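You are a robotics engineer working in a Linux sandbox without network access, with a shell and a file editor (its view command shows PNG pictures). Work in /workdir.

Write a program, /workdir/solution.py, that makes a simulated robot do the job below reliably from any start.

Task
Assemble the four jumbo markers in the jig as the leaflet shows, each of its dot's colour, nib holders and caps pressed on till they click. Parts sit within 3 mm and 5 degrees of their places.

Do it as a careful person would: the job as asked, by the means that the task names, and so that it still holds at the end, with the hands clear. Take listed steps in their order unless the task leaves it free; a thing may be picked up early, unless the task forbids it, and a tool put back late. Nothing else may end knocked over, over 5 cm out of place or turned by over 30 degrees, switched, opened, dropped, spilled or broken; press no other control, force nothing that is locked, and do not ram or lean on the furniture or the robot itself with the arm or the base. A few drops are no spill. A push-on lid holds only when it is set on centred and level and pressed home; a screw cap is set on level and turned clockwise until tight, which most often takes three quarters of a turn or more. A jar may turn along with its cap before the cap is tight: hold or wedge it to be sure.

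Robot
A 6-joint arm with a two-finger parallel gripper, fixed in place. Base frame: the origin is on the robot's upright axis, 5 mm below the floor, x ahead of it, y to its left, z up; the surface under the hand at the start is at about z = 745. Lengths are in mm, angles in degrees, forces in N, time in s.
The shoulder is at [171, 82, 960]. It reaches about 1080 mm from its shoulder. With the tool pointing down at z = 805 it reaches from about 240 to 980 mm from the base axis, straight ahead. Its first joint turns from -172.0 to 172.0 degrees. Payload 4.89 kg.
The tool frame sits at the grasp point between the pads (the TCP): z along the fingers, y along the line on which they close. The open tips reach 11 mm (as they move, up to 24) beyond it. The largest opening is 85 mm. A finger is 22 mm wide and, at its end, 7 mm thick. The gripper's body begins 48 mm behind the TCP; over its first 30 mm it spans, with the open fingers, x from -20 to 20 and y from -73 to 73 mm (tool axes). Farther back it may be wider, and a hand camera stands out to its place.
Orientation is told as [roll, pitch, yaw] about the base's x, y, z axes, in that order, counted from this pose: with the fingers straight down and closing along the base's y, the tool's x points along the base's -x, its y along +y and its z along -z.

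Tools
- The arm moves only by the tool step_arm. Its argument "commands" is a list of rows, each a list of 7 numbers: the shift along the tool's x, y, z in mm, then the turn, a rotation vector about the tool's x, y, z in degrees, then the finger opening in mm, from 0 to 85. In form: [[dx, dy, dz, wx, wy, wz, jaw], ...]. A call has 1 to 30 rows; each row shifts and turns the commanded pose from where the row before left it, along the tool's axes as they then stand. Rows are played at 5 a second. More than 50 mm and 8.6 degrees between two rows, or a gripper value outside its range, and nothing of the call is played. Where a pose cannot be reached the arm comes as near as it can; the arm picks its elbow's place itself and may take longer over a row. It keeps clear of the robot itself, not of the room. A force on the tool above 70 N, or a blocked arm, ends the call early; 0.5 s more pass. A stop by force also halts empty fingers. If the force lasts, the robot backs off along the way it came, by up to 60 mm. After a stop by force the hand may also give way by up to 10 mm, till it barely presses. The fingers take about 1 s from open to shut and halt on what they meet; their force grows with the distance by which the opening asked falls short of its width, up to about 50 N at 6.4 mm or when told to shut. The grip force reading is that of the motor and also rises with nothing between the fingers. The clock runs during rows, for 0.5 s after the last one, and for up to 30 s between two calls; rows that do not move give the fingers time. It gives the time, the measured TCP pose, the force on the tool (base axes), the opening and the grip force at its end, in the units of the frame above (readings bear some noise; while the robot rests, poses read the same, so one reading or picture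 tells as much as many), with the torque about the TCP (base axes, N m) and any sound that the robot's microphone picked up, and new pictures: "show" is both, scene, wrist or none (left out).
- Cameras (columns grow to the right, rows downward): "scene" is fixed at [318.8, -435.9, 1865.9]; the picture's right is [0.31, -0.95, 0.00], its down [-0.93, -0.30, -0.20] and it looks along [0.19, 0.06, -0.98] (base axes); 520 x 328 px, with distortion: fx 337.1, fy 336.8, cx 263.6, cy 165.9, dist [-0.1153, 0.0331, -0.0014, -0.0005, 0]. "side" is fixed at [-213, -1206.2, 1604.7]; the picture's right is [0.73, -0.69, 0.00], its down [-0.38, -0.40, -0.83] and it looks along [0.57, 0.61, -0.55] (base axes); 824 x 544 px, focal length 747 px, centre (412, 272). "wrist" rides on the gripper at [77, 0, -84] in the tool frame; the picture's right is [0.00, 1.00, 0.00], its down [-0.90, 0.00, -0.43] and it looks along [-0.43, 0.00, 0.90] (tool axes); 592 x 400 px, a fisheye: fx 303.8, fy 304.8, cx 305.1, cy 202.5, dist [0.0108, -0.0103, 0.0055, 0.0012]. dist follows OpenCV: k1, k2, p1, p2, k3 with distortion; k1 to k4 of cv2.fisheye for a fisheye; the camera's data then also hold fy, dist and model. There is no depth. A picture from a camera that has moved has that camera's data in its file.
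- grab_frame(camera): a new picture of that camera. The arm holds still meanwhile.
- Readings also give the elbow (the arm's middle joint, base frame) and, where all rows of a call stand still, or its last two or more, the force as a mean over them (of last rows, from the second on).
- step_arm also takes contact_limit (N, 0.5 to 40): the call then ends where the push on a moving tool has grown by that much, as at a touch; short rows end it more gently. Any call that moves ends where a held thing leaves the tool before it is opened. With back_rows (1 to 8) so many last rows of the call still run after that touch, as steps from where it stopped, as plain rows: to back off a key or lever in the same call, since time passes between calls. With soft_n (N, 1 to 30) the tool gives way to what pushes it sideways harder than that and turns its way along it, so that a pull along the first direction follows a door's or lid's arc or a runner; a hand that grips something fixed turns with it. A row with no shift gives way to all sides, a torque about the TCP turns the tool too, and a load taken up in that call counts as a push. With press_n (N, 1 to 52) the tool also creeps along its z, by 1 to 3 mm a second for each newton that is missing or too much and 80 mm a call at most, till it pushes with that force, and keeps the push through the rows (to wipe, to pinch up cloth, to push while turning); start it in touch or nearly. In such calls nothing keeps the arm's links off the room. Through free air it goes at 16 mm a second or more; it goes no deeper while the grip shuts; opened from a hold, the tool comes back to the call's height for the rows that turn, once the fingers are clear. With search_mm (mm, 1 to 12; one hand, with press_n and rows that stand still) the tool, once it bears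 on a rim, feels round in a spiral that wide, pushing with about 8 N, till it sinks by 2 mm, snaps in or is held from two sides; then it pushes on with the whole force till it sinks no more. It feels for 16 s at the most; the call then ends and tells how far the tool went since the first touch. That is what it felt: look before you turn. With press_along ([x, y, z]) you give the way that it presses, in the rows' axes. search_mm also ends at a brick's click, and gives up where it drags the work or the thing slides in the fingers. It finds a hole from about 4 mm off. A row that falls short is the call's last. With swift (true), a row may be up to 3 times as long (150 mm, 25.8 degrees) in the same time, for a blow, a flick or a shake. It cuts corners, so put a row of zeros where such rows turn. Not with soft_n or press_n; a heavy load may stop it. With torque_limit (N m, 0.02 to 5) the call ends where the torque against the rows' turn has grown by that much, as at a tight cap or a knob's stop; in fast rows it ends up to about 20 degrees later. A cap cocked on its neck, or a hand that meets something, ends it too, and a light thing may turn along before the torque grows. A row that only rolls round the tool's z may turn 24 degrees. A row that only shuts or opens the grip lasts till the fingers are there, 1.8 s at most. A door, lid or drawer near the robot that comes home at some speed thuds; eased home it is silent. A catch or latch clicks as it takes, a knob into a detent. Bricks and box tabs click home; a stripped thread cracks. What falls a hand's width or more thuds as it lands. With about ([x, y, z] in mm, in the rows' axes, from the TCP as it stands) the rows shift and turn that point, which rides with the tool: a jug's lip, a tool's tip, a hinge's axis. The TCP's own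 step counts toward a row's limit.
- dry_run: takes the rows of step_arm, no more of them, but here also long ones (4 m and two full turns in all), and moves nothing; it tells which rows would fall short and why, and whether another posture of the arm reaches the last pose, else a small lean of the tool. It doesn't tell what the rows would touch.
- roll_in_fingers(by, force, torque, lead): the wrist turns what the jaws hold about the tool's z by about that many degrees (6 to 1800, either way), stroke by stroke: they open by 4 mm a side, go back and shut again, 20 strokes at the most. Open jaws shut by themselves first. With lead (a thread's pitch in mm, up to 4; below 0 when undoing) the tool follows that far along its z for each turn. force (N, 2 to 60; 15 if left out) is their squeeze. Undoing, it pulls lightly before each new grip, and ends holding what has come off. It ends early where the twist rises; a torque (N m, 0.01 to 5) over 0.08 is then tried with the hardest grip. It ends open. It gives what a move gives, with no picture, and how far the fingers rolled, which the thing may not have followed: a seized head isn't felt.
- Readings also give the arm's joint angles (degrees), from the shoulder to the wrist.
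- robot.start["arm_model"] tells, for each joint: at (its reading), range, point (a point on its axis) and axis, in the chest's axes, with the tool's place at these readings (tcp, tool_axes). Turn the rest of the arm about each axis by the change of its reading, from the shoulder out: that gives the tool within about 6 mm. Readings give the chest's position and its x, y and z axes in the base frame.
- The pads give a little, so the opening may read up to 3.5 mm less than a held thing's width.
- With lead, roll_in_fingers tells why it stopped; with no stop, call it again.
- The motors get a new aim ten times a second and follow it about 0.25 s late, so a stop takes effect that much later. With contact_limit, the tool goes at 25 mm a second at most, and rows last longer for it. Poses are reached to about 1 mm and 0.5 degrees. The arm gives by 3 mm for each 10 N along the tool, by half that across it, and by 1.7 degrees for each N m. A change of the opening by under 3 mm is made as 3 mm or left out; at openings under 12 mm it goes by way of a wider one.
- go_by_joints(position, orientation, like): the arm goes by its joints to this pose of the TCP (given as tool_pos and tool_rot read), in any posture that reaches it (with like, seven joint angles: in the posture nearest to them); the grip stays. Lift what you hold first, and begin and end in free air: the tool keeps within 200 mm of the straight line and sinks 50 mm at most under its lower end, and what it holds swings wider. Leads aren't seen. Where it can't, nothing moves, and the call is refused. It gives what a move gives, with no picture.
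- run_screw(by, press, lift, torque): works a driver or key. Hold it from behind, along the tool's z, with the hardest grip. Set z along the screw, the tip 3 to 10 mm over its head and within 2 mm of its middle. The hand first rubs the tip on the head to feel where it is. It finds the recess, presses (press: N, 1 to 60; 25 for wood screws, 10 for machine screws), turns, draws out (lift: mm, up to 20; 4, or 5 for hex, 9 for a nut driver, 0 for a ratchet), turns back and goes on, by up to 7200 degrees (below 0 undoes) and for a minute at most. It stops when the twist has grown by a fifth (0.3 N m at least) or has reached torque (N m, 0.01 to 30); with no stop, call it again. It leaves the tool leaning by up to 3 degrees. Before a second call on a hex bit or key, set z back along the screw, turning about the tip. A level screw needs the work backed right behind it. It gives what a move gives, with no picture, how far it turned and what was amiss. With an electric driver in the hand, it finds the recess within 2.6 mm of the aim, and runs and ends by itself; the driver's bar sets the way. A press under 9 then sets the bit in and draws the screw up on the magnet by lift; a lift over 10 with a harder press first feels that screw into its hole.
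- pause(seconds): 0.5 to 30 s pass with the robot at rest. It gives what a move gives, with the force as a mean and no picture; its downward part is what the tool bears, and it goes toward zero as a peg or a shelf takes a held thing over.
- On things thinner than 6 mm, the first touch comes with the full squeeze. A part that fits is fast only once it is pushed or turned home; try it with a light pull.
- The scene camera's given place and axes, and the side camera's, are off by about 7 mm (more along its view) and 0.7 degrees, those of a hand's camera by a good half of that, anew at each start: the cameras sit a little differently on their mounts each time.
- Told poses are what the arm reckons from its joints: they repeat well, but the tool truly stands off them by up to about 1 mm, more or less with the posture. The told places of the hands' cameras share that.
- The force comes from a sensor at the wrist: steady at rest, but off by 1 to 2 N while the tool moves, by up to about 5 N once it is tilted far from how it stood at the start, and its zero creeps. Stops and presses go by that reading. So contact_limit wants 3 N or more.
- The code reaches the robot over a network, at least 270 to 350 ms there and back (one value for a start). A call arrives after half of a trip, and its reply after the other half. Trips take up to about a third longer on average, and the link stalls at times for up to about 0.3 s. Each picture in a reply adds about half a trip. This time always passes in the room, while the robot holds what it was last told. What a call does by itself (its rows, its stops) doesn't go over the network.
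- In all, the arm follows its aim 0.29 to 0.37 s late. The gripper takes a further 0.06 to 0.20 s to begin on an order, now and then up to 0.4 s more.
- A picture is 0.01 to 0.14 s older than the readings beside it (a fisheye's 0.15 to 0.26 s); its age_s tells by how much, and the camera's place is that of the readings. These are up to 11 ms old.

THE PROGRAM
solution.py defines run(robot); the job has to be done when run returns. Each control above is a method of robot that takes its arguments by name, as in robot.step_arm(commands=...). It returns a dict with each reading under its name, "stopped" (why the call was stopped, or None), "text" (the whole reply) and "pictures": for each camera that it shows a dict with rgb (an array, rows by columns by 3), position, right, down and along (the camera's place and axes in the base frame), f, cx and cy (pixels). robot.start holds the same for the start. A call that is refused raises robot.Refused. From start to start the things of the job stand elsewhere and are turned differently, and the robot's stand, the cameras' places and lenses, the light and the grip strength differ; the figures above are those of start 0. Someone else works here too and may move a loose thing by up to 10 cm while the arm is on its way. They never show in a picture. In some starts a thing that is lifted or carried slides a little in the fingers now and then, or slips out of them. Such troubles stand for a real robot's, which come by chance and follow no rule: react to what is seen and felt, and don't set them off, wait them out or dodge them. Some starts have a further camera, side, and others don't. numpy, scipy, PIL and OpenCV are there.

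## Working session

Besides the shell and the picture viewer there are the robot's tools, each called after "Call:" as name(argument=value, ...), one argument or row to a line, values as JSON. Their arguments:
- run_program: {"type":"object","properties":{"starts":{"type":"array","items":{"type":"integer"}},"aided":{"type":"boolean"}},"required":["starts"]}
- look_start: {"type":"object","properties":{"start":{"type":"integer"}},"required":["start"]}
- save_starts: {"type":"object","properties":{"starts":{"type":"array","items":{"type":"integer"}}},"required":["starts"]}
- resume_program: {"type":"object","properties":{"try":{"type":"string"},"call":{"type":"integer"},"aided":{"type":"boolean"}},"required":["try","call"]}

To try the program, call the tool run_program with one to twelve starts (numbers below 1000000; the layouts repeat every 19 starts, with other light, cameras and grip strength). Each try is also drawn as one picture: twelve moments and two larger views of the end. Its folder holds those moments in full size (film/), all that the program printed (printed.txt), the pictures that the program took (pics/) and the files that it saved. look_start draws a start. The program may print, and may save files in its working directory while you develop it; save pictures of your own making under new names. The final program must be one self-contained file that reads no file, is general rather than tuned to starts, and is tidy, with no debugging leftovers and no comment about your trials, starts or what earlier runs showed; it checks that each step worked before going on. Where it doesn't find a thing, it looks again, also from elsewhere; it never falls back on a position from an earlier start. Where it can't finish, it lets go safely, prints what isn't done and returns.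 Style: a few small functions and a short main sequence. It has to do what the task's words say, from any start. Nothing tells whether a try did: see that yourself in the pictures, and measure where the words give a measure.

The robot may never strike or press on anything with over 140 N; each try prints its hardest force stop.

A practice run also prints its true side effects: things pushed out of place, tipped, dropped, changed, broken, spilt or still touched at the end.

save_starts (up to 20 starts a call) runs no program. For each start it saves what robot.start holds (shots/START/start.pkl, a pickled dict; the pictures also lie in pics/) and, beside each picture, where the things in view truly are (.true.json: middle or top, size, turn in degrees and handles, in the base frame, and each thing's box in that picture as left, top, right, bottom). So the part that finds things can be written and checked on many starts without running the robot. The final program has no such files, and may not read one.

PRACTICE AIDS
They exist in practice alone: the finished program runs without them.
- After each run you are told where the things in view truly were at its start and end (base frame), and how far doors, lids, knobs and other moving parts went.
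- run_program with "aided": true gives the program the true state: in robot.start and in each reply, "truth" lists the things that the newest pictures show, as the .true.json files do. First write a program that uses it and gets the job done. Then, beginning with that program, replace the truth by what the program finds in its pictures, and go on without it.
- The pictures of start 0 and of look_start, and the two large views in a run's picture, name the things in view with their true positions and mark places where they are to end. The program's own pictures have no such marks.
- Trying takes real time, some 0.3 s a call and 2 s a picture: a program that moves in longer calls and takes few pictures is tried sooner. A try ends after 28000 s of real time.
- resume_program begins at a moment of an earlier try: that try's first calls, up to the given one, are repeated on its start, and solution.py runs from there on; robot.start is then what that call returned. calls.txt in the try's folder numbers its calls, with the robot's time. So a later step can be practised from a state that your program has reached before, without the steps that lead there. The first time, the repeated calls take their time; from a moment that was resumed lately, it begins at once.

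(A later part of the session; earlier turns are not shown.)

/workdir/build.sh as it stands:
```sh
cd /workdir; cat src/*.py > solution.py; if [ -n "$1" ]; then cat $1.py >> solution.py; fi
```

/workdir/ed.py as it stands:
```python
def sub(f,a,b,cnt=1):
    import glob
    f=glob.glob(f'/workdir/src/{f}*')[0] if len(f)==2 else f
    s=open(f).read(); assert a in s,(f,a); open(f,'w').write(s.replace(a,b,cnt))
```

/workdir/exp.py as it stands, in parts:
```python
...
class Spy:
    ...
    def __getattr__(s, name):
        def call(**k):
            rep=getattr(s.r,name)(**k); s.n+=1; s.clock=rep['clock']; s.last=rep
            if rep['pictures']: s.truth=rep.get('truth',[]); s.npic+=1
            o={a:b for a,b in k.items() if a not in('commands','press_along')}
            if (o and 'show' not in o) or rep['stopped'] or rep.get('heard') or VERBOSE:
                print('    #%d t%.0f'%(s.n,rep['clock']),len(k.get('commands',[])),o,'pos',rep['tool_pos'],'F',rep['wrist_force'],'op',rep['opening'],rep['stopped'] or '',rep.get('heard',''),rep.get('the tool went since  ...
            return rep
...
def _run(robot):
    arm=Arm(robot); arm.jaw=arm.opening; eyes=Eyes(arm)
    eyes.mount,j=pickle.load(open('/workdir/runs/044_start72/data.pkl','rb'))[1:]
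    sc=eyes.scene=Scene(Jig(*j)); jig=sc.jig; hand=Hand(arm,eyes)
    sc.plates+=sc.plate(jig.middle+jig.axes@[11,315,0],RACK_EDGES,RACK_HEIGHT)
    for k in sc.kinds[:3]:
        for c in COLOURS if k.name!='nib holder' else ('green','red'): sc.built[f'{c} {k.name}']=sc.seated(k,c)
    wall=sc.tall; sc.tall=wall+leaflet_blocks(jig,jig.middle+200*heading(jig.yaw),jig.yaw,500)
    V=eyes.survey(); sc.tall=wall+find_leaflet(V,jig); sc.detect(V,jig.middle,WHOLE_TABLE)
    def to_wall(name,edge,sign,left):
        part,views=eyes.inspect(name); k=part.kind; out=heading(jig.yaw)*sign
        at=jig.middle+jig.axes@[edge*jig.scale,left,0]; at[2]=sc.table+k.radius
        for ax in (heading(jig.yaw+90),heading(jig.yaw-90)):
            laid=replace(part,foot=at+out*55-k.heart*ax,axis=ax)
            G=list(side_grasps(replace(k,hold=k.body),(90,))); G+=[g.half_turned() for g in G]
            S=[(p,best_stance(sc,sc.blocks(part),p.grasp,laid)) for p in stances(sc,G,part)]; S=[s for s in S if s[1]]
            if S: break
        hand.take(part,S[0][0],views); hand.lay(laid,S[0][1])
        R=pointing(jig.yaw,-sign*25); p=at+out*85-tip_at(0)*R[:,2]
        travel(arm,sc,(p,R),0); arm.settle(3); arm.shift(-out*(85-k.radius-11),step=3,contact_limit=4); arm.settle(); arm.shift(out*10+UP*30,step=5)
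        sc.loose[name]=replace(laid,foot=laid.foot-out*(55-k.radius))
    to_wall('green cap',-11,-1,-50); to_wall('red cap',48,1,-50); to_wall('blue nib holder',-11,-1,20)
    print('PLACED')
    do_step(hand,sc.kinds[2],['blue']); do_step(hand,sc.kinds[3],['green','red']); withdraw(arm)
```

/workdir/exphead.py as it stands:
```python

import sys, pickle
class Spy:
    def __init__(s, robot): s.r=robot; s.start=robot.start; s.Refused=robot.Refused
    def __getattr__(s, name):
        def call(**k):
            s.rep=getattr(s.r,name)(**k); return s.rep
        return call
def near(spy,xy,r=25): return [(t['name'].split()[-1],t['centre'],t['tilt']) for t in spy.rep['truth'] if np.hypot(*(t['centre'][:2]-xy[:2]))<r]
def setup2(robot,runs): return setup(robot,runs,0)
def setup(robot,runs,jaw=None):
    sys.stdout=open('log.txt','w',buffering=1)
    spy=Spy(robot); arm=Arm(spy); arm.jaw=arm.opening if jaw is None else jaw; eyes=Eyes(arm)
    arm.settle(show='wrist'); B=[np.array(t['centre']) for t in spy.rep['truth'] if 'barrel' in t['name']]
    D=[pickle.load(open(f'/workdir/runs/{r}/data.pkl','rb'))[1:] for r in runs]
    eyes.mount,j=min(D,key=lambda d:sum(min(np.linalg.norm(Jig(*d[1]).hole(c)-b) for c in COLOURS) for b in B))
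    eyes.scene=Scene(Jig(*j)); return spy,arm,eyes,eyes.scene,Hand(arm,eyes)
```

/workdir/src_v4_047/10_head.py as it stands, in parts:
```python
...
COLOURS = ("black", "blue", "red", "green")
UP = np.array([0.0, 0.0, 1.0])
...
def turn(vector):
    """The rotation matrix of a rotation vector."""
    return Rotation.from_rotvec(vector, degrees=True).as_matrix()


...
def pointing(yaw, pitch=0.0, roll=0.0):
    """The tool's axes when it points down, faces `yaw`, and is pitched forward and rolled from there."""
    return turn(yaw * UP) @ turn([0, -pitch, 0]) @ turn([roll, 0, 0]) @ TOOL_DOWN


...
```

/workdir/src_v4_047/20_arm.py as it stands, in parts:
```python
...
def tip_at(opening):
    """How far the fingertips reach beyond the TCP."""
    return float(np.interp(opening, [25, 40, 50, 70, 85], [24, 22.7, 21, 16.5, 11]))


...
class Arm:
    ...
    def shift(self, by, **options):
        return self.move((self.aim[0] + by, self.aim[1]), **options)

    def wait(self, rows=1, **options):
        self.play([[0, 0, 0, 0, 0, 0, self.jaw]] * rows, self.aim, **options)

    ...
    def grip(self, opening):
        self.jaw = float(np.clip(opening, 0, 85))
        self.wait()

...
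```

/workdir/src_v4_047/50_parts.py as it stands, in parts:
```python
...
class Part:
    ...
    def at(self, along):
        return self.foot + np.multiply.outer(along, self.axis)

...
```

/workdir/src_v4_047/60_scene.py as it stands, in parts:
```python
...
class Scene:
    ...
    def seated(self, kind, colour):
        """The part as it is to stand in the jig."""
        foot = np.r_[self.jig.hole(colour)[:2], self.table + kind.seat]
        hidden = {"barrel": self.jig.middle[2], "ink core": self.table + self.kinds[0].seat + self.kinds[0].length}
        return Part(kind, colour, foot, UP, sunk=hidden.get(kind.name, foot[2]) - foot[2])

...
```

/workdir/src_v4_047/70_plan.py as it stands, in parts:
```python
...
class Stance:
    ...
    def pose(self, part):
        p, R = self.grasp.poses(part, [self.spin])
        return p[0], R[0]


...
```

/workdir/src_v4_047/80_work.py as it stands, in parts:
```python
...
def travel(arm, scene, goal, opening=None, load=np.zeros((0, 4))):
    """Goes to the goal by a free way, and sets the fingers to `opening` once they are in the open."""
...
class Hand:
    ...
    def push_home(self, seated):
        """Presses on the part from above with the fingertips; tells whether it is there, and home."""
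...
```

```bash
cd /workdir && sed -n 245,252p runs/047_start82/calls.txt | cut -c1-200; cat > expbody.py <<'E'
def run(robot):
    spy,arm,eyes,sc,hand=setup2(robot,['047_start82'])
    s=sc.seated(sc.kinds[2],'green')
    for k in sc.kinds[:2]:
        for c in COLOURS: sc.built[f'{c} {k.name}']=sc.seated(k,c)
    sc.built[s.name]=s
    def rep(tag):
        aim=arm.aim; arm.wait(show='wrist'); arm.aim=aim; print(tag,arm.pose[0],arm.opening,spy.rep['wrist_force'],[(n,(np.array(c)-s.foot).round(1),t) for n,c,t in near(spy,s.foot)])
    print(s.foot,sc.jig.yaw,arm.pose[1].round(2)); rep('held')
    arm.grip(38.7); rep('opened')
    for k in range(4): arm.shift(15*UP); rep('lifted')
E
cat exphead.py expbody.py > exp.py; ./build.sh exp
```

```text
245 616.6 s step_arm
246 618.9 s step_arm
247 621.2 s step_arm
248 622.7 s step_arm
249 624.7 s step_arm
250 627.8 s step_arm
251 629.3 s step_arm
252 631.2 s step_arm
```

Call:
resume_program(
  try="047_start82",
  call=247,
  aided=true,
)

```text
start 82: the program ran to its end; ended at 636 s after 12 calls; force stops 0; side effects: none; picture: runs/048_start82/film.png
truly, at the start (base frame, mm): marker barrel middle [932.0, 41.0, 784.0], turned -145.0 degrees; ink core middle [958.0, -8.0, 793.0], turned -133.0 degrees; marker barrel middle [799.0, -145.0, 784.0], turned -91.0 degrees; ink core middle [881.0, -90.0, 793.0], turned -133.0 degrees; marker barrel middle [987.0, -179.0, 784.0], turned 166.0 degrees; ink core middle [996.0, 33.0, 793.0], turned -133.0 degrees; marker barrel middle [756.0, -174.0, 784.0], turned -127.0 degrees; ink core middle [920.0, -49.0, 793.0], turned -133.0 degrees; nib holder middle [503.0, -367.0, 752.0], turned 164.0 degrees; jumbo cap middle [700.0, -399.0, 752.0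], turned 35.0 degrees; nib holder middle [628.0, -660.0, 752.0], turned 126.0 degrees; jumbo cap middle [511.0, -461.0, 752.0], turned 171.0 degrees; nib holder middle [418.0, -419.0, 752.0], turned 38.0 degrees; jumbo cap middle [590.0, -298.0, 752.0], turned 14.0 degrees; nib holder middle [376.0, -593.0, 752.0], turned 17.0 degrees; jumbo cap middle [488.0, -715.0, 752.0], turned 173.0 degrees
truly, at the end (base frame, mm): marker barrel middle [793.0, -209.0, 790.0], turned -135.0 degrees; ink core middle [793.0, -208.0, 798.0], turned -137.0 degrees; marker barrel middle [755.0, -249.0, 790.0], turned -101.0 degrees; ink core middle [755.0, -249.0, 798.0], turned -149.0 degrees; marker barrel middle [716.0, -290.0, 790.0], turned -154.0 degrees; ink core middle [716.0, -291.0, 798.0], turned -152.0 degrees; marker barrel middle [678.0, -332.0, 790.0], turned -144.0 degrees; ink core middle [678.0, -331.0, 798.0], turned -151.0 degrees; nib holder middle [503.0, -367.0, 752.0], turned 164.0 degrees; jumbo cap middle [700.0, -399.0, 752.0], turned 35.0 degrees; nib holder middle [367.0, -357.0, 752.0], turned 41.0 degrees; jumbo cap middle [511.0, -461.0, 752.0], turned 171.0 degrees; nib holder middle [418.0, -419.0, 752.0], turned 38.0 degrees; jumbo cap middle [590.0, -298.0, 752.0], turned 14.0 degrees; nib holder middle [682.0, -323.0, 860.0], turned 149.0 degrees; jumbo cap middle [488.0, -715.0, 752.0], turned 173.0 degrees
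```

```bash
cd /workdir && cat runs/048_start82/log.txt runs/048_start82/printed.txt | cut -c1-260
```

```text
[ 678.99966619 -330.26634088  824.56779421] -42.32660453554767 [[-0.43  0.5   0.75]
 [ 0.25  0.87 -0.43]
 [-0.87  0.   -0.5 ]]
held [ 667.  -322.   855.5] 25.8 [0.6, -1.0, 1.7] [('barrel', array([  0. ,  -0.7, -34.6]), 2), ('core', array([ -1. ,  -0.7, -26.6]), 2), ('holder', array([ 1. ,  1.3, 35.4]), 1)]
opened [ 666.9 -321.9  854.5] 39.1 [0.9, -0.8, -2.0] [('barrel', array([ -1. ,  -1.7, -34.6]), 0), ('core', array([ -1. ,  -0.7, -26.6]), 1), ('holder', array([ 3. ,  7.3, 35.4]), 18)]
lifted [ 667.1 -322.1  870. ] 39.1 [1.0, -0.7, -1.7] [('barrel', array([ -1. ,  -1.7, -34.6]), 0), ('core', array([ -1. ,  -0.7, -26.6]), 1), ('holder', array([ 3. ,  7.3, 35.4]), 18)]
lifted [ 666.9 -322.   884.3] 39.1 [1.0, -0.7, -2.0] [('barrel', array([ -1. ,  -1.7, -34.6]), 0), ('core', array([ -1. ,  -0.7, -26.6]), 1), ('holder', array([ 3. ,  7.3, 35.4]), 18)]
lifted [ 666.9 -322.   899. ] 39.1 [0.8, -0.5, -1.8] [('barrel', array([ -1. ,  -1.7, -34.6]), 0), ('core', array([ -1. ,  -0.7, -26.6]), 1), ('holder', array([ 3. ,  7.3, 35.4]), 18)]
lifted [ 666.4 -321.4  914.4] 39.1 [0.9, -0.4, -1.9] [('barrel', array([ -1. ,  -1.7, -34.6]), 0), ('core', array([ -1. ,  -0.7, -26.6]), 1), ('holder', array([ 3. ,  7.3, 35.4]), 18)]
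```

```bash
cd /workdir && grep -E "sees|jig" runs/047_start82/log.txt | cut -c1-150; python3 - <<'E'
from ed import sub
sub('80', '''        """Sets a cocked nib holder or cap straight by gripping it from two sides in turn."""
        arm, opening = self.arm, 2 * seated.kind.radius + 16
        p = seated.at(seated.kind.body[1] - 9 + tip_at(0))
        for turned in (90, 0):
''', '''        """Sets a cocked nib holder or cap straight by gripping it from two sides in turn, aslant to the row."""
        arm, opening = self.arm, 70
        p = seated.at(seated.kind.body[1] - 9 + tip_at(0))
        for turned in (45, -45):
''')
E
cat > expbody.py <<'E'
def run(robot):
    spy,arm,eyes,sc,hand=setup(robot,['047_start82'])
    s=sc.seated(sc.kinds[2],'green')
    for k in sc.kinds[:2]:
        for c in COLOURS: sc.built[f'{c} {k.name}']=sc.seated(k,c)
    sc.built[s.name]=s
    def rep(tag):
        aim=arm.aim; arm.wait(show='wrist'); arm.aim=aim; print(tag,arm.pose[0],arm.opening,spy.rep['wrist_force'],arm.clicked,[(n,(np.array(c)-s.foot).round(1).tolist(),t) for n,c,t in near(spy,s.foot) if n!='core'])
    for n in ('grip','press'):
        def wrapit(f,n=n):
            def g(*a): f(*a); rep(n+str(a))
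            return g
        setattr(arm,n,wrapit(getattr(arm,n)))
    rep('begin')
    print(hand.push_home(s)); rep('end')
E
cat exphead.py expbody.py > exp.py; ./build.sh exp
```

```text
#47 t101 jig [ 716.  -251.7  779. ] yaw -42.3 scale 1.065 table 739.6 ('green', 'red', 'blue', 'black') mount [-1.7 -1.5  1.5 -0.2 -0.2 -1.1] 
   #85 sees blue barrel m0.76 off [ 1.8 -1.4 -1.7] 
   #105 sees green barrel m0.62 off [-0.8 -1.3 -1. ] 
   #124 sees black barrel m0.63 off [ 1.5 -1.5 -1.2] 
   #144 sees red barrel m0.82 off [ 0.6 -1.2 -1.2] 
   #162 sees green ink core m0.92 off [-0.5 -1.3 -1.9] 
   #180 sees blue ink core m0.95 off [-2.9  2.4  2.2] 
   #198 sees black ink core m0.95 off [ 2.2 -0.7 -1.6] 
   #216 sees red ink core m1.00 off [-2.   0.2  0.5] 
   #442 sees green nib holder m0.22 off [-0.6  2.7 -2. ] 
   #444 sees green nib holder m0.23 off [ 1.8 -3.7  4.8] 
   #486 sees green nib holder m0.22 off [-0.6  3.2 -1.9] 
   #488 sees green nib holder m0.23 off [ 2.  -4.2  4.6] 
   #530 sees green nib holder m0.22 off [ 0.2  2.2 -2. ] 
   #532 sees green nib holder m0.24 off [ 2.  -4.2  3.9] 
   #574 sees green nib holder m0.23 off [-0.   2.4 -1.8] 
   #576 sees green nib holder m0.24 off [ 1.7 -4.1  4.4] 
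   #618 sees green nib holder m0.22 off [ 0.2  2.1 -1.9] 
   #620 sees green nib holder m0.24 off [ 2.  -3.5  4.7] 
   #662 sees green nib holder m0.22 off [-0.7  2.8 -1.7] 
   #664 sees green nib holder m0.23 off [ 2.1 -4.4  4.3] 
   #782 sees blue cap m0.81 off [-5.4  2.6  3.1] 
   #784 sees red cap m0.80 off [-4.3  2.   2.5] 
   #786 sees black cap m0.80 off [ 3.3 -1.4 -2. ] 
```

Call:
resume_program(
  try="047_start82",
  call=249,
  aided=true,
)

```text
start 82: the program ran to its end; ended at 719 s after 51 calls; force stops 0; side effects: none; picture: runs/049_start82/film.png
truly, at the start (base frame, mm): marker barrel middle [932.0, 41.0, 784.0], turned -145.0 degrees; ink core middle [958.0, -8.0, 793.0], turned -133.0 degrees; marker barrel middle [799.0, -145.0, 784.0], turned -91.0 degrees; ink core middle [881.0, -90.0, 793.0], turned -133.0 degrees; marker barrel middle [987.0, -179.0, 784.0], turned 166.0 degrees; ink core middle [996.0, 33.0, 793.0], turned -133.0 degrees; marker barrel middle [756.0, -174.0, 784.0], turned -127.0 degrees; ink core middle [920.0, -49.0, 793.0], turned -133.0 degrees; nib holder middle [503.0, -367.0, 752.0], turned 164.0 degrees; jumbo cap middle [700.0, -399.0, 752.0], turned 35.0 degrees; nib holder middle [628.0, -660.0, 752.0], turned 126.0 degrees; jumbo cap middle [511.0, -461.0, 752.0], turned 171.0 degrees; nib holder middle [418.0, -419.0, 752.0], turned 38.0 degrees; jumbo cap middle [590.0, -298.0, 752.0], turned 14.0 degrees; nib holder middle [376.0, -593.0, 752.0], turned 17.0 degrees; jumbo cap middle [488.0, -715.0, 752.0], turned 173.0 degrees
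truly, at the end (base frame, mm): marker barrel middle [793.0, -209.0, 790.0], turned -135.0 degrees; ink core middle [793.0, -208.0, 798.0], turned -137.0 degrees; marker barrel middle [755.0, -249.0, 790.0], turned -101.0 degrees; ink core middle [755.0, -249.0, 798.0], turned -149.0 degrees; marker barrel middle [716.0, -290.0, 790.0], turned -154.0 degrees; ink core middle [716.0, -291.0, 798.0], turned -152.0 degrees; marker barrel middle [678.0, -332.0, 790.0], turned -149.0 degrees; nib holder middle [503.0, -367.0, 752.0], turned 164.0 degrees; jumbo cap middle [700.0, -399.0, 752.0], turned 35.0 degrees; nib holder middle [367.0, -357.0, 752.0], turned 41.0 degrees; jumbo cap middle [511.0, -461.0, 752.0], turned 171.0 degrees; nib holder middle [418.0, -419.0, 752.0], turned 38.0 degrees; jumbo cap middle [590.0, -298.0, 752.0], turned 14.0 degrees; nib holder middle [678.0, -331.0, 853.0], turned 146.0 degrees; jumbo cap middle [488.0, -715.0, 752.0], turned 173.0 degrees; leaflet middle [875.0, -541.0, 865.0], turned -133.0 degrees
```

```bash
cd /workdir && cat runs/049_start82/log.txt runs/049_start82/printed.txt | cut -c1-260
```

```text
begin [ 667.2 -322.1  947.7] 39.1 [1.1, -0.2, -2.0] False [('barrel', [-1.0, -1.7, -34.6], 0), ('holder', [3.0, 7.3, 36.4], 17)]
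grip(40,) [ 678.6 -329.6  908.5] 39.9 [-0.4, -0.3, -0.1] False [('barrel', [-1.0, -0.7, -34.6], 0), ('holder', [5.0, 10.3, 34.4], 27)]
grip(0,) [ 678.6 -330.5  864.4] 25.8 [-0.1, 0.0, 0.1] False [('barrel', [-1.0, -0.7, -34.6], 1), ('holder', [8.0, -0.7, 35.4], 19)]
press(15,) [ 678.7 -331.6  862.3] 25.8 [0.0, 0.1, 14.4] False [('barrel', [-1.0, -1.7, -34.6], 0), ('holder', [8.0, -1.7, 33.4], 19)]
press(2,) [ 678.3 -330.9  863.7] 25.8 [0.0, -0.2, 2.0] False [('barrel', [-1.0, -0.7, -34.6], 1), ('holder', [7.0, -0.7, 34.4], 20)]
grip(70,) [ 678.4 -330.7  862.1] 69.9 [0.2, -0.1, 0.2] False [('barrel', [-1.0, -0.7, -34.6], 0), ('holder', [12.0, 1.3, 34.4], 28)]
grip(0,) [ 678.9 -329.9  864.1] 25.8 [-0.5, -0.1, 1.4] False [('barrel', [0.0, -0.7, -34.6], 0), ('holder', [-1.0, 0.3, 37.4], 3)]
press(15,) [ 679.4 -330.5  861.5] 25.8 [0.0, 0.2, 14.1] False [('barrel', [0.0, -0.7, -34.6], 1), ('holder', [0.0, 0.3, 34.4], 3)]
press(2,) [ 679.1 -330.2  863.3] 25.8 [0.1, -0.2, 3.3] False [('barrel', [0.0, -0.7, -34.6], 0), ('holder', [0.0, 0.3, 36.4], 3)]
grip(70,) [ 678.9 -330.   862.1] 69.9 [0.4, -0.6, 0.3] False [('barrel', [0.0, -0.7, -34.6], 0), ('holder', [1.0, 1.3, 37.4], 5)]
press(12,) [ 679.  -330.2  879.8] 22.0 [0.1, -0.1, 10.4] False [('barrel', [0.0, -0.7, -34.6], 0), ('holder', [0.0, 2.3, 35.4], 5)]
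press(20,) [ 679.4 -330.7  877.4] 22.0 [-0.5, -0.4, 18.6] False [('barrel', [0.0, -0.7, -34.6], 1), ('holder', [0.0, 1.3, 32.4], 5)]
press(28,) [ 679.9 -331.2  876.3] 22.0 [-1.6, 0.8, 26.8] False [('barrel', [0.0, -0.7, -34.6], 1), ('holder', [1.0, 1.3, 31.4], 5)]
press(36,) [ 679.8 -331.3  875.6] 22.0 [-2.2, 1.1, 36.7] False [('barrel', [0.0, -0.7, -34.6], 1), ('holder', [1.0, 1.3, 30.4], 5)]
press(44,) [ 679.4 -331.6  871.8] 22.0 [-3.4, 0.5, 44.8] True [('barrel', [0.0, -0.7, -34.6], 1), ('holder', [0.0, 0.3, 27.4], 3)]
press(2,) [ 678.5 -330.2  872.8] 22.0 [-0.6, -1.2, 2.1] True [('barrel', [0.0, -0.7, -34.6], 1), ('holder', [-1.0, 2.3, 28.4], 3)]
grip(40,) [ 678.7 -330.2  871.8] 39.5 [0.0, 0.0, 0.1] True [('barrel', [-1.0, -1.7, -34.6], 0), ('holder', [-1.0, -0.7, 28.4], 2)]
True
end [ 678.7 -330.1  920.8] 39.5 [0.1, -0.3, -0.7] True [('barrel', [-1.0, -1.7, -34.6], 0), ('holder', [-1.0, -0.7, 28.4], 2)]
```

```bash
cd /workdir && python3 - <<'E'
from ed import sub
sub('80', '''        for turned in (0, 90):
            R = pointing(self.scene.jig.yaw + turned)
            travel(arm, self.scene, (p + UP * (kind.length''', '''        for turned in (0, 90, 45, -45):
            R = pointing(self.scene.jig.yaw + turned)
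            travel(arm, self.scene, (p + UP * (kind.length''')
sub('80', '(turned > 0 or not kind.clicks)', '(turned != 0 or not kind.clicks)')
E
./build.sh dev; awk 'length>120' src/*.py; python3 -c "print([s%19 for s in range(91,103)])"
```

```text
[15, 16, 17, 18, 0, 1, 2, 3, 4, 5, 6, 7]
```

Call:
run_program(
  starts=[91,92,93,94,95,96,97,98,99,100,101,102],
)

```text
start 91: the program ran to its end; ended at 1126 s after 422 calls; force stops 0; side effects: none; picture: runs/050_start91/film.png
truly, at the start (base frame, mm): marker barrel middle [502.0, -148.0, 792.0], turned 35.0 degrees; ink core middle [569.0, 77.0, 800.0], turned -88.0 degrees; marker barrel middle [555.0, -100.0, 762.0], turned -24.0 degrees; ink core middle [572.0, -30.0, 800.0], turned -88.0 degrees; marker barrel middle [682.0, -190.0, 792.0], turned 73.0 degrees; ink core middle [567.0, 130.0, 800.0], turned -88.0 degrees; marker barrel middle [604.0, 192.0, 792.0], turned 107.0 degrees; ink core middle [570.0, 24.0, 800.0], turned -88.0 degrees; nib holder middle [438.0, -376.0, 762.0], turned 152.0 degrees; jumbo cap middle [676.0, -401.0, 761.0], turned 63.0 degrees; nib holder middle [616.0, -612.0, 762.0], turned 175.0 degrees; jumbo cap middle [761.0, -477.0, 761.0], turned 165.0 degrees; nib holder middle [615.0, -704.0, 762.0], turned 83.0 degrees; jumbo cap middle [736.0, -364.0, 761.0], turned -163.0 degrees; nib holder middle [530.0, -279.0, 762.0], turned 132.0 degrees; jumbo cap middle [486.0, -460.0, 761.0], turned 132.0 degrees
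truly, at the end (base frame, mm): marker barrel middle [591.0, -185.0, 798.0], turned 32.0 degrees; ink core middle [590.0, -185.0, 805.0], turned -125.0 degrees; marker barrel middle [592.0, -237.0, 798.0], turned -12.0 degrees; ink core middle [592.0, -237.0, 805.0], turned -107.0 degrees; marker barrel middle [594.0, -291.0, 798.0], turned 52.0 degrees; ink core middle [593.0, -291.0, 805.0], turned -132.0 degrees; marker barrel middle [595.0, -344.0, 798.0], turned 58.0 degrees; ink core middle [595.0, -344.0, 805.0], turned -118.0 degrees; nib holder middle [591.0, -185.0, 857.0], turned 159.0 degrees; jumbo cap middle [591.0, -185.0, 873.0], turned 161.0 degrees; nib holder middle [592.0, -237.0, 857.0], turned 170.0 degrees; jumbo cap middle [592.0, -238.0, 873.0], turned 166.0 degrees; nib holder middle [594.0, -291.0, 857.0], turned 169.0 degrees; jumbo cap middle [594.0, -291.0, 873.0], turned 167.0 degrees; nib holder middle [595.0, -344.0, 857.0], turned -178.0 degrees; jumbo cap middle [595.0, -344.0, 873.0], turned -177.0 degrees

start 92: the program ran to its end; ended at 1208 s after 468 calls; force stops 0; side effects: none; picture: runs/050_start92/film.png
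truly, at the start (base frame, mm): marker barrel middle [550.0, 0.0, 787.0], turned -99.0 degrees; ink core middle [605.0, 283.0, 795.0], turned -83.0 degrees; marker barrel middle [528.0, 194.0, 787.0], turned 59.0 degrees; ink core middle [617.0, 180.0, 795.0], turned -83.0 degrees; marker barrel middle [866.0, 194.0, 787.0], turned 137.0 degrees; ink core middle [598.0, 335.0, 795.0], turned -83.0 degrees; marker barrel middle [724.0, 36.0, 787.0], turned -159.0 degrees; ink core middle [611.0, 231.0, 795.0], turned -83.0 degrees; nib holder middle [701.0, -326.0, 758.0], turned 77.0 degrees; jumbo cap middle [720.0, -11.0, 757.0], turned 20.0 degrees; nib holder middle [563.0, -512.0, 758.0], turned -89.0 degrees; jumbo cap middle [791.0, -196.0, 757.0], turned 80.0 degrees; nib holder middle [722.0, -119.0, 758.0], turned 142.0 degrees; jumbo cap middle [711.0, -255.0, 757.0], turned -76.0 degrees; nib holder middle [909.0, -407.0, 758.0], turned 13.0 degrees; jumbo cap middle [777.0, -304.0, 757.0], turned 84.0 degrees
truly, at the end (base frame, mm): marker barrel middle [649.0, 24.0, 793.0], turned -101.0 degrees; ink core middle [648.0, 24.0, 800.0], turned -113.0 degrees; marker barrel middle [655.0, -29.0, 793.0], turned 0.0 degrees; ink core middle [654.0, -29.0, 800.0], turned -91.0 degrees; marker barrel middle [661.0, -80.0, 793.0], turned 95.0 degrees; ink core middle [660.0, -80.0, 800.0], turned -128.0 degrees; marker barrel middle [667.0, -132.0, 793.0], turned 157.0 degrees; ink core middle [667.0, -132.0, 800.0], turned -114.0 degrees; nib holder middle [649.0, 23.0, 850.0], turned 179.0 degrees; jumbo cap middle [649.0, 23.0, 866.0], turned 163.0 degrees; nib holder middle [655.0, -29.0, 851.0], turned -180.0 degrees; jumbo cap middle [655.0,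 -29.0, 866.0], turned 164.0 degrees; nib holder middle [661.0, -80.0, 850.0], turned 168.0 degrees; jumbo cap middle [661.0, -80.0, 866.0], turned -61.0 degrees; nib holder middle [667.0, -132.0, 851.0], turned 154.0 degrees; jumbo cap middle [667.0, -132.0, 866.0], turned 171.0 degrees

start 93: the program ran to its end; ended at 1393 s after 528 calls; force stops 0; side effects: none; picture: runs/050_start93/film.png
truly, at the start (base frame, mm): marker barrel middle [323.0, -322.0, 782.0], turned -8.0 degrees; ink core middle [573.0, -422.0, 790.0], turned -142.0 degrees; marker barrel middle [410.0, -474.0, 782.0], turned 11.0 degrees; ink core middle [489.0, -488.0, 790.0], turned -142.0 degrees; marker barrel middle [218.0, -456.0, 782.0], turned 139.0 degrees; ink core middle [615.0, -389.0, 790.0], turned -142.0 degrees; marker barrel middle [699.0, -534.0, 782.0], turned -165.0 degrees; ink core middle [531.0, -455.0, 790.0], turned -142.0 degrees; nib holder middle [70.0, -582.0, 751.0], turned 176.0 degrees; jumbo cap middle [282.0, -508.0, 751.0], turned -17.0 degrees; nib holder middle [97.0, -729.0, 751.0], turned 12.0 degrees; jumbo cap middle [-6.0, -898.0, 751.0], turned -84.0 degrees; nib holder middle [255.0, -610.0, 751.0], turned -37.0 degrees; jumbo cap middle [140.0, -793.0, 751.0], turned 156.0 degrees; nib holder middle [-79.0, -833.0, 751.0], turned 78.0 degrees; jumbo cap middle [314.0, -779.0, 751.0], turned 142.0 degrees
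truly, at the end (base frame, mm): marker barrel middle [376.0, -596.0, 787.0], turned -32.0 degrees; ink core middle [376.0, -595.0, 794.0], turned -163.0 degrees; marker barrel middle [334.0, -629.0, 787.0], turned -154.0 degrees; ink core middle [334.0, -629.0, 794.0], turned -164.0 degrees; marker barrel middle [292.0, -662.0, 787.0], turned 98.0 degrees; ink core middle [292.0, -662.0, 794.0], turned -180.0 degrees; marker barrel middle [251.0, -695.0, 787.0], turned 163.0 degrees; ink core middle [251.0, -694.0, 794.0], turned 178.0 degrees; nib holder middle [376.0, -596.0, 846.0], turned 107.0 degrees; jumbo cap middle [376.0, -596.0, 863.0], turned 119.0 degrees; nib holder middle [334.0, -629.0, 846.0], turned 119.0 degrees; jumbo cap middle [334.0, -629.0, 863.0], turned 108.0 degrees; nib holder middle [292.0, -662.0, 846.0], turned 110.0 degrees; jumbo cap middle [293.0, -662.0, 863.0], turned 120.0 degrees; nib holder middle [251.0, -695.0, 846.0], turned 105.0 degrees; jumbo cap middle [251.0, -695.0, 863.0], turned 133.0 degrees

start 94: the program ran to its end; ended at 1120 s after 429 calls; force stops 0; side effects: none; picture: runs/050_start94/film.png
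truly, at the start (base frame, mm): marker barrel middle [687.0, 120.0, 787.0], turned 52.0 degrees; ink core middle [566.0, 153.0, 795.0], turned -92.0 degrees; marker barrel middle [561.0, 309.0, 787.0], turned -107.0 degrees; ink core middle [562.0, 44.0, 795.0], turned -92.0 degrees; marker barrel middle [422.0, -178.0, 787.0], turned -26.0 degrees; ink core middle [568.0, 207.0, 795.0], turned -92.0 degrees; marker barrel middle [492.0, -194.0, 787.0], turned 125.0 degrees; ink core middle [564.0, 98.0, 795.0], turned -92.0 degrees; nib holder middle [443.0, -546.0, 756.0], turned -132.0 degrees; jumbo cap middle [525.0, -462.0, 755.0], turned 169.0 degrees; nib holder middle [491.0, -402.0, 756.0], turned -110.0 degrees; jumbo cap middle [452.0, -334.0, 755.0], turned -97.0 degrees; nib holder middle [349.0, -547.0, 756.0], turned -32.0 degrees; jumbo cap middle [708.0, -517.0, 755.0], turned 44.0 degrees; nib holder middle [601.0, -515.0, 756.0], turned -51.0 degrees; jumbo cap middle [627.0, -86.0, 755.0], turned 65.0 degrees
truly, at the end (base frame, mm): marker barrel middle [572.0, -109.0, 792.0], turned 35.0 degrees; ink core middle [571.0, -109.0, 800.0], turned -119.0 degrees; marker barrel middle [570.0, -163.0, 792.0], turned 173.0 degrees; ink core middle [569.0, -163.0, 800.0], turned -112.0 degrees; marker barrel middle [568.0, -217.0, 792.0], turned -60.0 degrees; ink core middle [569.0, -217.0, 800.0], turned -127.0 degrees; marker barrel middle [566.0, -271.0, 792.0], turned 115.0 degrees; ink core middle [567.0, -271.0, 800.0], turned -131.0 degrees; nib holder middle [572.0, -109.0, 852.0], turned 160.0 degrees; jumbo cap middle [572.0, -109.0, 869.0], turned 150.0 degrees; nib holder middle [570.0, -163.0, 852.0], turned 160.0 degrees; jumbo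 cap middle [570.0, -163.0, 869.0], turned 166.0 degrees; nib holder middle [568.0, -217.0, 852.0], turned 159.0 degrees; jumbo cap middle [568.0, -217.0, 869.0], turned 160.0 degrees; nib holder middle [566.0, -271.0, 852.0], turned 160.0 degrees; jumbo cap middle [566.0, -271.0, 869.0], turned 170.0 degrees

start 95: the program ran to its end; ended at 1326 s after 499 calls; force stops 0; side effects: none; picture: runs/050_start95/film.png
truly, at the start (base frame, mm): marker barrel middle [547.0, -110.0, 788.0], turned -58.0 degrees; ink core middle [604.0, 16.0, 796.0], turned -94.0 degrees; marker barrel middle [745.0, 65.0, 788.0], turned -145.0 degrees; ink core middle [598.0, -90.0, 796.0], turned -94.0 degrees; marker barrel middle [734.0, -345.0, 788.0], turned -70.0 degrees; ink core middle [608.0, 68.0, 796.0], turned -94.0 degrees; marker barrel middle [722.0, -91.0, 788.0], turned 163.0 degrees; ink core middle [601.0, -37.0, 796.0], turned -94.0 degrees; nib holder middle [768.0, -710.0, 757.0], turned 48.0 degrees; jumbo cap middle [437.0, -457.0, 757.0], turned -101.0 degrees; nib holder middle [531.0, -418.0, 757.0], turned -115.0 degrees; jumbo cap middle [427.0, -592.0, 757.0], turned 20.0 degrees; nib holder middle [684.0, -600.0, 757.0], turned -121.0 degrees; jumbo cap middle [624.0, -788.0, 757.0], turned 158.0 degrees; nib holder middle [492.0, -318.0, 757.0], turned -107.0 degrees; jumbo cap middle [439.0, -339.0, 757.0], turned -3.0 degrees
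truly, at the end (base frame, mm): marker barrel middle [601.0, -247.0, 793.0], turned -67.0 degrees; ink core middle [602.0, -247.0, 800.0], turned -116.0 degrees; marker barrel middle [598.0, -300.0, 793.0], turned 153.0 degrees; ink core middle [598.0, -299.0, 800.0], turned -105.0 degrees; marker barrel middle [594.0, -353.0, 793.0], turned -95.0 degrees; ink core middle [594.0, -353.0, 800.0], turned -135.0 degrees; marker barrel middle [591.0, -405.0, 793.0], turned 145.0 degrees; ink core middle [590.0, -405.0, 800.0], turned -127.0 degrees; nib holder middle [601.0, -247.0, 852.0], turned -68.0 degrees; jumbo cap middle [601.0, -247.0, 868.0], turned 161.0 degrees; nib holder middle [598.0, -300.0, 852.0], turned 138.0 degrees; jumbo cap middle [598.0, -300.0, 868.0], turned 157.0 degrees; nib holder middle [594.0, -353.0, 852.0], turned 168.0 degrees; jumbo cap middle [594.0, -353.0, 868.0], turned 164.0 degrees; nib holder middle [591.0, -405.0, 852.0], turned 174.0 degrees; jumbo cap middle [591.0, -405.0, 868.0], turned 73.0 degrees

start 96: the program ran to its end; ended at 1175 s after 462 calls; force stops 0; side effects: none; picture: runs/050_start96/film.png
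truly, at the start (base frame, mm): marker barrel middle [177.0, 641.0, 778.0], turned -144.0 degrees; ink core middle [157.0, 750.0, 786.0], turned -45.0 degrees; marker barrel middle [457.0, 689.0, 778.0], turned 53.0 degrees; ink core middle [232.0, 675.0, 786.0], turned -45.0 degrees; marker barrel middle [52.0, 895.0, 778.0], turned -46.0 degrees; ink core middle [119.0, 788.0, 786.0], turned -45.0 degrees; marker barrel middle [365.0, 690.0, 778.0], turned 145.0 degrees; ink core middle [195.0, 713.0, 786.0], turned -45.0 degrees; nib holder middle [524.0, 428.0, 748.0], turned -155.0 degrees; jumbo cap middle [601.0, 226.0, 747.0], turned 11.0 degrees; nib holder middle [560.0, 560.0, 748.0], turned -105.0 degrees; jumbo cap middle [633.0, 347.0, 747.0], turned -133.0 degrees; nib holder middle [471.0, 610.0, 748.0], turned -136.0 degrees; jumbo cap middle [446.0, 331.0, 747.0], turned -92.0 degrees; nib holder middle [598.0, 396.0, 748.0], turned -144.0 degrees; jumbo cap middle [790.0, 429.0, 747.0], turned -25.0 degrees
truly, at the end (base frame, mm): marker barrel middle [352.0, 576.0, 784.0], turned -124.0 degrees; ink core middle [352.0, 576.0, 791.0], turned -74.0 degrees; marker barrel middle [390.0, 539.0, 784.0], turned 44.0 degrees; ink core middle [390.0, 539.0, 791.0], turned -62.0 degrees; marker barrel middle [428.0, 501.0, 784.0], turned -27.0 degrees; ink core middle [428.0, 501.0, 791.0], turned -81.0 degrees; marker barrel middle [466.0, 463.0, 784.0], turned 111.0 degrees; ink core middle [467.0, 464.0, 791.0], turned -80.0 degrees; nib holder middle [352.0, 576.0, 843.0], turned -107.0 degrees; jumbo cap middle [352.0, 576.0, 859.0], turned -137.0 degrees; nib holder middle [390.0, 539.0, 843.0], turned -128.0 degrees; jumbo cap middle [390.0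, 539.0, 859.0], turned -121.0 degrees; nib holder middle [428.0, 501.0, 843.0], turned -116.0 degrees; jumbo cap middle [428.0, 501.0, 859.0], turned -126.0 degrees; nib holder middle [466.0, 463.0, 843.0], turned -153.0 degrees; jumbo cap middle [466.0, 463.0, 859.0], turned -149.0 degrees

start 97: the program ran to its end; ended at 1246 s after 474 calls; force stops 0; side effects: none; picture: runs/050_start97/film.png
truly, at the start (base frame, mm): marker barrel middle [724.0, 143.0, 784.0], turned -47.0 degrees; ink core middle [653.0, 380.0, 792.0], turned -95.0 degrees; marker barrel middle [590.0, 462.0, 784.0], turned 84.0 degrees; ink core middle [645.0, 272.0, 792.0], turned -95.0 degrees; marker barrel middle [478.0, 61.0, 784.0], turned 164.0 degrees; ink core middle [658.0, 434.0, 792.0], turned -95.0 degrees; marker barrel middle [802.0, 459.0, 784.0], turned 35.0 degrees; ink core middle [649.0, 326.0, 792.0], turned -95.0 degrees; nib holder middle [773.0, -325.0, 753.0], turned 150.0 degrees; jumbo cap middle [764.0, -451.0, 753.0], turned 26.0 degrees; nib holder middle [653.0, -219.0, 753.0], turned -35.0 degrees; jumbo cap middle [478.0, -177.0, 753.0], turned 178.0 degrees; nib holder middle [710.0, 67.0, 753.0], turned 170.0 degrees; jumbo cap middle [468.0, -312.0, 753.0], turned 149.0 degrees; nib holder middle [630.0, -127.0, 753.0], turned 25.0 degrees; jumbo cap middle [553.0, 31.0, 753.0], turned 149.0 degrees
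truly, at the end (base frame, mm): marker barrel middle [647.0, 119.0, 790.0], turned -46.0 degrees; ink core middle [647.0, 119.0, 797.0], turned -117.0 degrees; marker barrel middle [642.0, 65.0, 790.0], turned 86.0 degrees; ink core middle [642.0, 66.0, 797.0], turned -103.0 degrees; marker barrel middle [638.0, 11.0, 790.0], turned -169.0 degrees; ink core middle [638.0, 11.0, 797.0], turned -130.0 degrees; marker barrel middle [634.0, -43.0, 790.0], turned 6.0 degrees; ink core middle [634.0, -43.0, 797.0], turned -130.0 degrees; nib holder middle [647.0, 119.0, 850.0], turned 180.0 degrees; jumbo cap middle [647.0, 119.0, 866.0], turned -166.0 degrees; nib holder middle [642.0, 65.0, 850.0], turned -178.0 degrees; jumbo cap middle [642.0, 65.0, 867.0], turned -172.0 degrees; nib holder middle [638.0, 11.0, 850.0], turned -170.0 degrees; jumbo cap middle [638.0, 11.0, 867.0], turned 174.0 degrees; nib holder middle [634.0, -43.0, 850.0], turned 169.0 degrees; jumbo cap middle [634.0, -43.0, 867.0], turned 177.0 degrees

start 98: the program ran to its end; ended at 1257 s after 472 calls; force stops 0; side effects: none; picture: runs/050_start98/film.png
truly, at the start (base frame, mm): marker barrel middle [744.0, -14.0, 793.0], turned -161.0 degrees; ink core middle [611.0, 208.0, 801.0], turned -86.0 degrees; marker barrel middle [724.0, 54.0, 793.0], turned -22.0 degrees; ink core middle [619.0, 97.0, 801.0], turned -86.0 degrees; marker barrel middle [784.0, -188.0, 793.0], turned 161.0 degrees; ink core middle [607.0, 263.0, 801.0], turned -86.0 degrees; marker barrel middle [681.0, 350.0, 761.0], turned 139.0 degrees; ink core middle [615.0, 153.0, 801.0], turned -86.0 degrees; nib holder middle [453.0, -175.0, 761.0], turned -25.0 degrees; jumbo cap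 middle [703.0, -300.0, 760.0], turned -5.0 degrees; nib holder middle [764.0, -113.0, 761.0], turned -78.0 degrees; jumbo cap middle [730.0, -191.0, 760.0], turned -156.0 degrees; nib holder middle [582.0, -170.0, 761.0], turned -34.0 degrees; jumbo cap middle [593.0, -430.0, 760.0], turned 130.0 degrees; nib holder middle [486.0, -521.0, 761.0], turned 18.0 degrees; jumbo cap middle [591.0, -364.0, 760.0], turned -42.0 degrees
truly, at the end (base frame, mm): marker barrel middle [646.0, -50.0, 799.0], turned -167.0 degrees; ink core middle [646.0, -50.0, 806.0], turned -119.0 degrees; marker barrel middle [650.0, -105.0, 799.0], turned -59.0 degrees; ink core middle [650.0, -104.0, 806.0], turned -116.0 degrees; marker barrel middle [654.0, -160.0, 799.0], turned 164.0 degrees; ink core middle [655.0, -159.0, 806.0], turned -107.0 degrees; marker barrel middle [659.0, -215.0, 799.0], turned 100.0 degrees; ink core middle [659.0, -215.0, 806.0], turned -129.0 degrees; nib holder middle [646.0, -50.0, 860.0], turned 179.0 degrees; jumbo cap middle [646.0, -50.0, 877.0], turned -176.0 degrees; nib holder middle [650.0, -105.0, 860.0], turned -179.0 degrees; jumbo cap middle [650.0, -105.0, 877.0], turned -178.0 degrees; nib holder middle [654.0, -160.0, 860.0], turned 158.0 degrees; jumbo cap middle [654.0, -160.0, 877.0], turned 162.0 degrees; nib holder middle [659.0, -215.0, 860.0], turned 180.0 degrees; jumbo cap middle [659.0, -215.0, 877.0], turned 178.0 degrees

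start 99: the program ran to its end; ended at 1366 s after 517 calls; force stops 0; side effects: none; picture: runs/050_start99/film.png
truly, at the start (base frame, mm): marker barrel middle [747.0, -43.0, 776.0], turned 126.0 degrees; ink core middle [578.0, 10.0, 784.0], turned -94.0 degrees; marker barrel middle [518.0, -145.0, 776.0], turned -19.0 degrees; ink core middle [571.0, -94.0, 784.0], turned -94.0 degrees; marker barrel middle [616.0, 161.0, 746.0], turned -5.0 degrees; ink core middle [581.0, 62.0, 784.0], turned -94.0 degrees; marker barrel middle [486.0, -366.0, 776.0], turned -48.0 degrees; ink core middle [574.0, -42.0, 784.0], turned -94.0 degrees; nib holder middle [591.0, -527.0, 746.0], turned 93.0 degrees; jumbo cap middle [415.0, -390.0, 745.0], turned 143.0 degrees; nib holder middle [701.0, -363.0, 746.0], turned -122.0 degrees; jumbo cap middle [654.0, -427.0, 745.0], turned 41.0 degrees; nib holder middle [642.0, -499.0, 746.0], turned 82.0 degrees; jumbo cap middle [511.0, -629.0, 745.0], turned 86.0 degrees; nib holder middle [631.0, -325.0, 746.0], turned -175.0 degrees; jumbo cap middle [508.0, -530.0, 745.0], turned 68.0 degrees
truly, at the end (base frame, mm): marker barrel middle [574.0, -253.0, 781.0], turned 171.0 degrees; ink core middle [574.0, -254.0, 788.0], turned -115.0 degrees; marker barrel middle [570.0, -305.0, 781.0], turned -30.0 degrees; ink core middle [570.0, -304.0, 788.0], turned -109.0 degrees; marker barrel middle [567.0, -357.0, 781.0], turned -29.0 degrees; ink core middle [567.0, -358.0, 788.0], turned -131.0 degrees; marker barrel middle [563.0, -409.0, 781.0], turned -48.0 degrees; ink core middle [563.0, -409.0, 788.0], turned -131.0 degrees; nib holder middle [574.0, -253.0, 839.0], turned 158.0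 degrees; jumbo cap middle [574.0, -253.0, 855.0], turned 155.0 degrees; nib holder middle [570.0, -305.0, 839.0], turned 160.0 degrees; jumbo cap middle [570.0, -305.0, 855.0], turned 175.0 degrees; nib holder middle [567.0, -357.0, 839.0], turned 169.0 degrees; jumbo cap middle [567.0, -357.0, 855.0], turned 158.0 degrees; nib holder middle [563.0, -409.0, 839.0], turned 143.0 degrees; jumbo cap middle [563.0, -409.0, 855.0], turned 169.0 degrees

start 100: the program ran to its end; ended at 1120 s after 431 calls; force stops 0; side effects: none; picture: runs/050_start100/film.png
truly, at the start (base frame, mm): marker barrel middle [648.0, -360.0, 780.0], turned -41.0 degrees; ink core middle [595.0, 19.0, 788.0], turned -95.0 degrees; marker barrel middle [524.0, -242.0, 780.0], turned 88.0 degrees; ink core middle [586.0, -87.0, 788.0], turned -95.0 degrees; marker barrel middle [651.0, -252.0, 780.0], turned -122.0 degrees; ink core middle [599.0, 72.0, 788.0], turned -95.0 degrees; marker barrel middle [768.0, 56.0, 780.0], turned 75.0 degrees; ink core middle [590.0, -34.0, 788.0], turned -95.0 degrees; nib holder middle [449.0, -303.0, 749.0], turned 154.0 degrees; jumbo cap middle [546.0, -598.0, 749.0], turned 35.0 degrees; nib holder middle [609.0, -489.0, 749.0], turned 10.0 degrees; jumbo cap middle [519.0, -527.0, 749.0], turned 111.0 degrees; nib holder middle [515.0, -684.0, 749.0], turned 70.0 degrees; jumbo cap middle [364.0, -386.0, 749.0], turned 84.0 degrees; nib holder middle [649.0, -426.0, 749.0], turned 1.0 degrees; jumbo cap middle [619.0, -592.0, 749.0], turned -108.0 degrees
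truly, at the end (base frame, mm): marker barrel middle [587.0, -244.0, 785.0], turned -34.0 degrees; ink core middle [588.0, -244.0, 792.0], turned -111.0 degrees; marker barrel middle [583.0, -296.0, 785.0], turned 57.0 degrees; ink core middle [583.0, -297.0, 792.0], turned -116.0 degrees; marker barrel middle [579.0, -349.0, 785.0], turned -127.0 degrees; ink core middle [578.0, -350.0, 792.0], turned -136.0 degrees; marker barrel middle [575.0, -402.0, 785.0], turned 22.0 degrees; ink core middle [575.0, -401.0, 792.0], turned -131.0 degrees; nib holder middle [587.0, -244.0, 844.0], turned 160.0 degrees; jumbo cap middle [587.0, -244.0, 860.0], turned 160.0 degrees; nib holder middle [583.0, -296.0, 844.0], turned 162.0 degrees; jumbo cap middle [583.0, -296.0, 860.0], turned -179.0 degrees; nib holder middle [579.0, -349.0, 844.0], turned 160.0 degrees; jumbo cap middle [579.0, -349.0, 860.0], turned 173.0 degrees; nib holder middle [575.0, -402.0, 844.0], turned 158.0 degrees; jumbo cap middle [575.0, -402.0, 860.0], turned -22.0 degrees

start 101: the program ran to its end; ended at 1234 s after 460 calls; force stops 1, the hardest at 80 N; side effects: none; picture: runs/050_start101/film.png
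truly, at the start (base frame, mm): marker barrel middle [932.0, 41.0, 784.0], turned -145.0 degrees; ink core middle [958.0, -8.0, 793.0], turned -133.0 degrees; marker barrel middle [799.0, -146.0, 784.0], turned -92.0 degrees; ink core middle [881.0, -90.0, 793.0], turned -133.0 degrees; marker barrel middle [987.0, -179.0, 784.0], turned 166.0 degrees; ink core middle [996.0, 33.0, 793.0], turned -133.0 degrees; marker barrel middle [756.0, -174.0, 784.0], turned -127.0 degrees; ink core middle [920.0, -49.0, 793.0], turned -133.0 degrees; nib holder middle [503.0, -367.0, 752.0], turned 164.0 degrees; jumbo cap middle [700.0, -398.0, 752.0], turned 35.0 degrees; nib holder middle [628.0, -660.0, 752.0], turned 126.0 degrees; jumbo cap middle [511.0, -461.0, 752.0], turned 171.0 degrees; nib holder middle [418.0, -419.0, 752.0], turned 38.0 degrees; jumbo cap middle [590.0, -298.0, 752.0], turned 14.0 degrees; nib holder middle [376.0, -593.0, 752.0], turned 17.0 degrees; jumbo cap middle [488.0, -715.0, 752.0], turned 173.0 degrees
truly, at the end (base frame, mm): marker barrel middle [793.0, -208.0, 790.0], turned -134.0 degrees; ink core middle [794.0, -208.0, 798.0], turned -133.0 degrees; marker barrel middle [755.0, -249.0, 790.0], turned -102.0 degrees; ink core middle [755.0, -249.0, 798.0], turned -149.0 degrees; marker barrel middle [717.0, -290.0, 790.0], turned -164.0 degrees; ink core middle [717.0, -290.0, 798.0], turned -147.0 degrees; marker barrel middle [679.0, -331.0, 790.0], turned -145.0 degrees; ink core middle [679.0, -331.0, 798.0], turned -161.0 degrees; nib holder middle [793.0, -208.0, 852.0], turned 141.0 degrees; jumbo cap middle [793.0, -208.0, 869.0], turned 137.0 degrees; nib holder middle [755.0, -249.0, 852.0], turned 149.0 degrees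; jumbo cap middle [755.0, -249.0, 869.0], turned 146.0 degrees; nib holder middle [717.0, -290.0, 852.0], turned 150.0 degrees; jumbo cap middle [717.0, -290.0, 869.0], turned 166.0 degrees; nib holder middle [679.0, -331.0, 852.0], turned 161.0 degrees; jumbo cap middle [679.0, -331.0, 869.0], turned 154.0 degrees

start 102: the program ran to its end; ended at 1285 s after 485 calls; force stops 0; side effects: none; picture: runs/050_start102/film.png
truly, at the start (base frame, mm): marker barrel middle [746.0, -85.0, 784.0], turned -127.0 degrees; ink core middle [645.0, 157.0, 792.0], turned -92.0 degrees; marker barrel middle [884.0, 134.0, 784.0], turned 65.0 degrees; ink core middle [642.0, 48.0, 792.0], turned -92.0 degrees; marker barrel middle [516.0, -60.0, 784.0], turned 86.0 degrees; ink core middle [647.0, 211.0, 792.0], turned -92.0 degrees; marker barrel middle [766.0, 242.0, 784.0], turned 117.0 degrees; ink core middle [643.0, 102.0, 792.0], turned -92.0 degrees; nib holder middle [684.0, -458.0, 753.0], turned 18.0 degrees; jumbo cap middle [572.0, -292.0, 753.0], turned -115.0 degrees; nib holder middle [691.0, -146.0, 753.0], turned 110.0 degrees; jumbo cap middle [739.0, -383.0, 753.0], turned -120.0 degrees; nib holder middle [783.0, -277.0, 753.0], turned -170.0 degrees; jumbo cap middle [555.0, -491.0, 753.0], turned -120.0 degrees; nib holder middle [728.0, -594.0, 753.0], turned 61.0 degrees; jumbo cap middle [720.0, -241.0, 753.0], turned -13.0 degrees
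truly, at the end (base frame, mm): marker barrel middle [651.0, -105.0, 790.0], turned -166.0 degrees; ink core middle [652.0, -104.0, 797.0], turned -119.0 degrees; marker barrel middle [649.0, -159.0, 790.0], turned 44.0 degrees; ink core middle [650.0, -159.0, 797.0], turned -92.0 degrees; marker barrel middle [647.0, -213.0, 790.0], turned 47.0 degrees; ink core middle [647.0, -214.0, 797.0], turned -128.0 degrees; marker barrel middle [646.0, -267.0, 790.0], turned 80.0 degrees; ink core middle [646.0, -268.0, 797.0], turned -121.0 degrees; nib holder middle [651.0, -105.0, 850.0], turned 170.0 degrees; jumbo cap middle [651.0, -105.0, 866.0], turned 173.0 degrees; nib holder middle [649.0, -159.0, 850.0], turned -131.0 degrees; jumbo cap middle [649.0, -159.0, 866.0], turned 174.0 degrees; nib holder middle [647.0, -213.0, 850.0], turned 159.0 degrees; jumbo cap middle [647.0, -213.0, 866.0], turned 158.0 degrees; nib holder middle [646.0, -267.0, 850.0], turned 159.0 degrees; jumbo cap middle [646.0, -267.0, 866.0], turned -176.0 degrees
```

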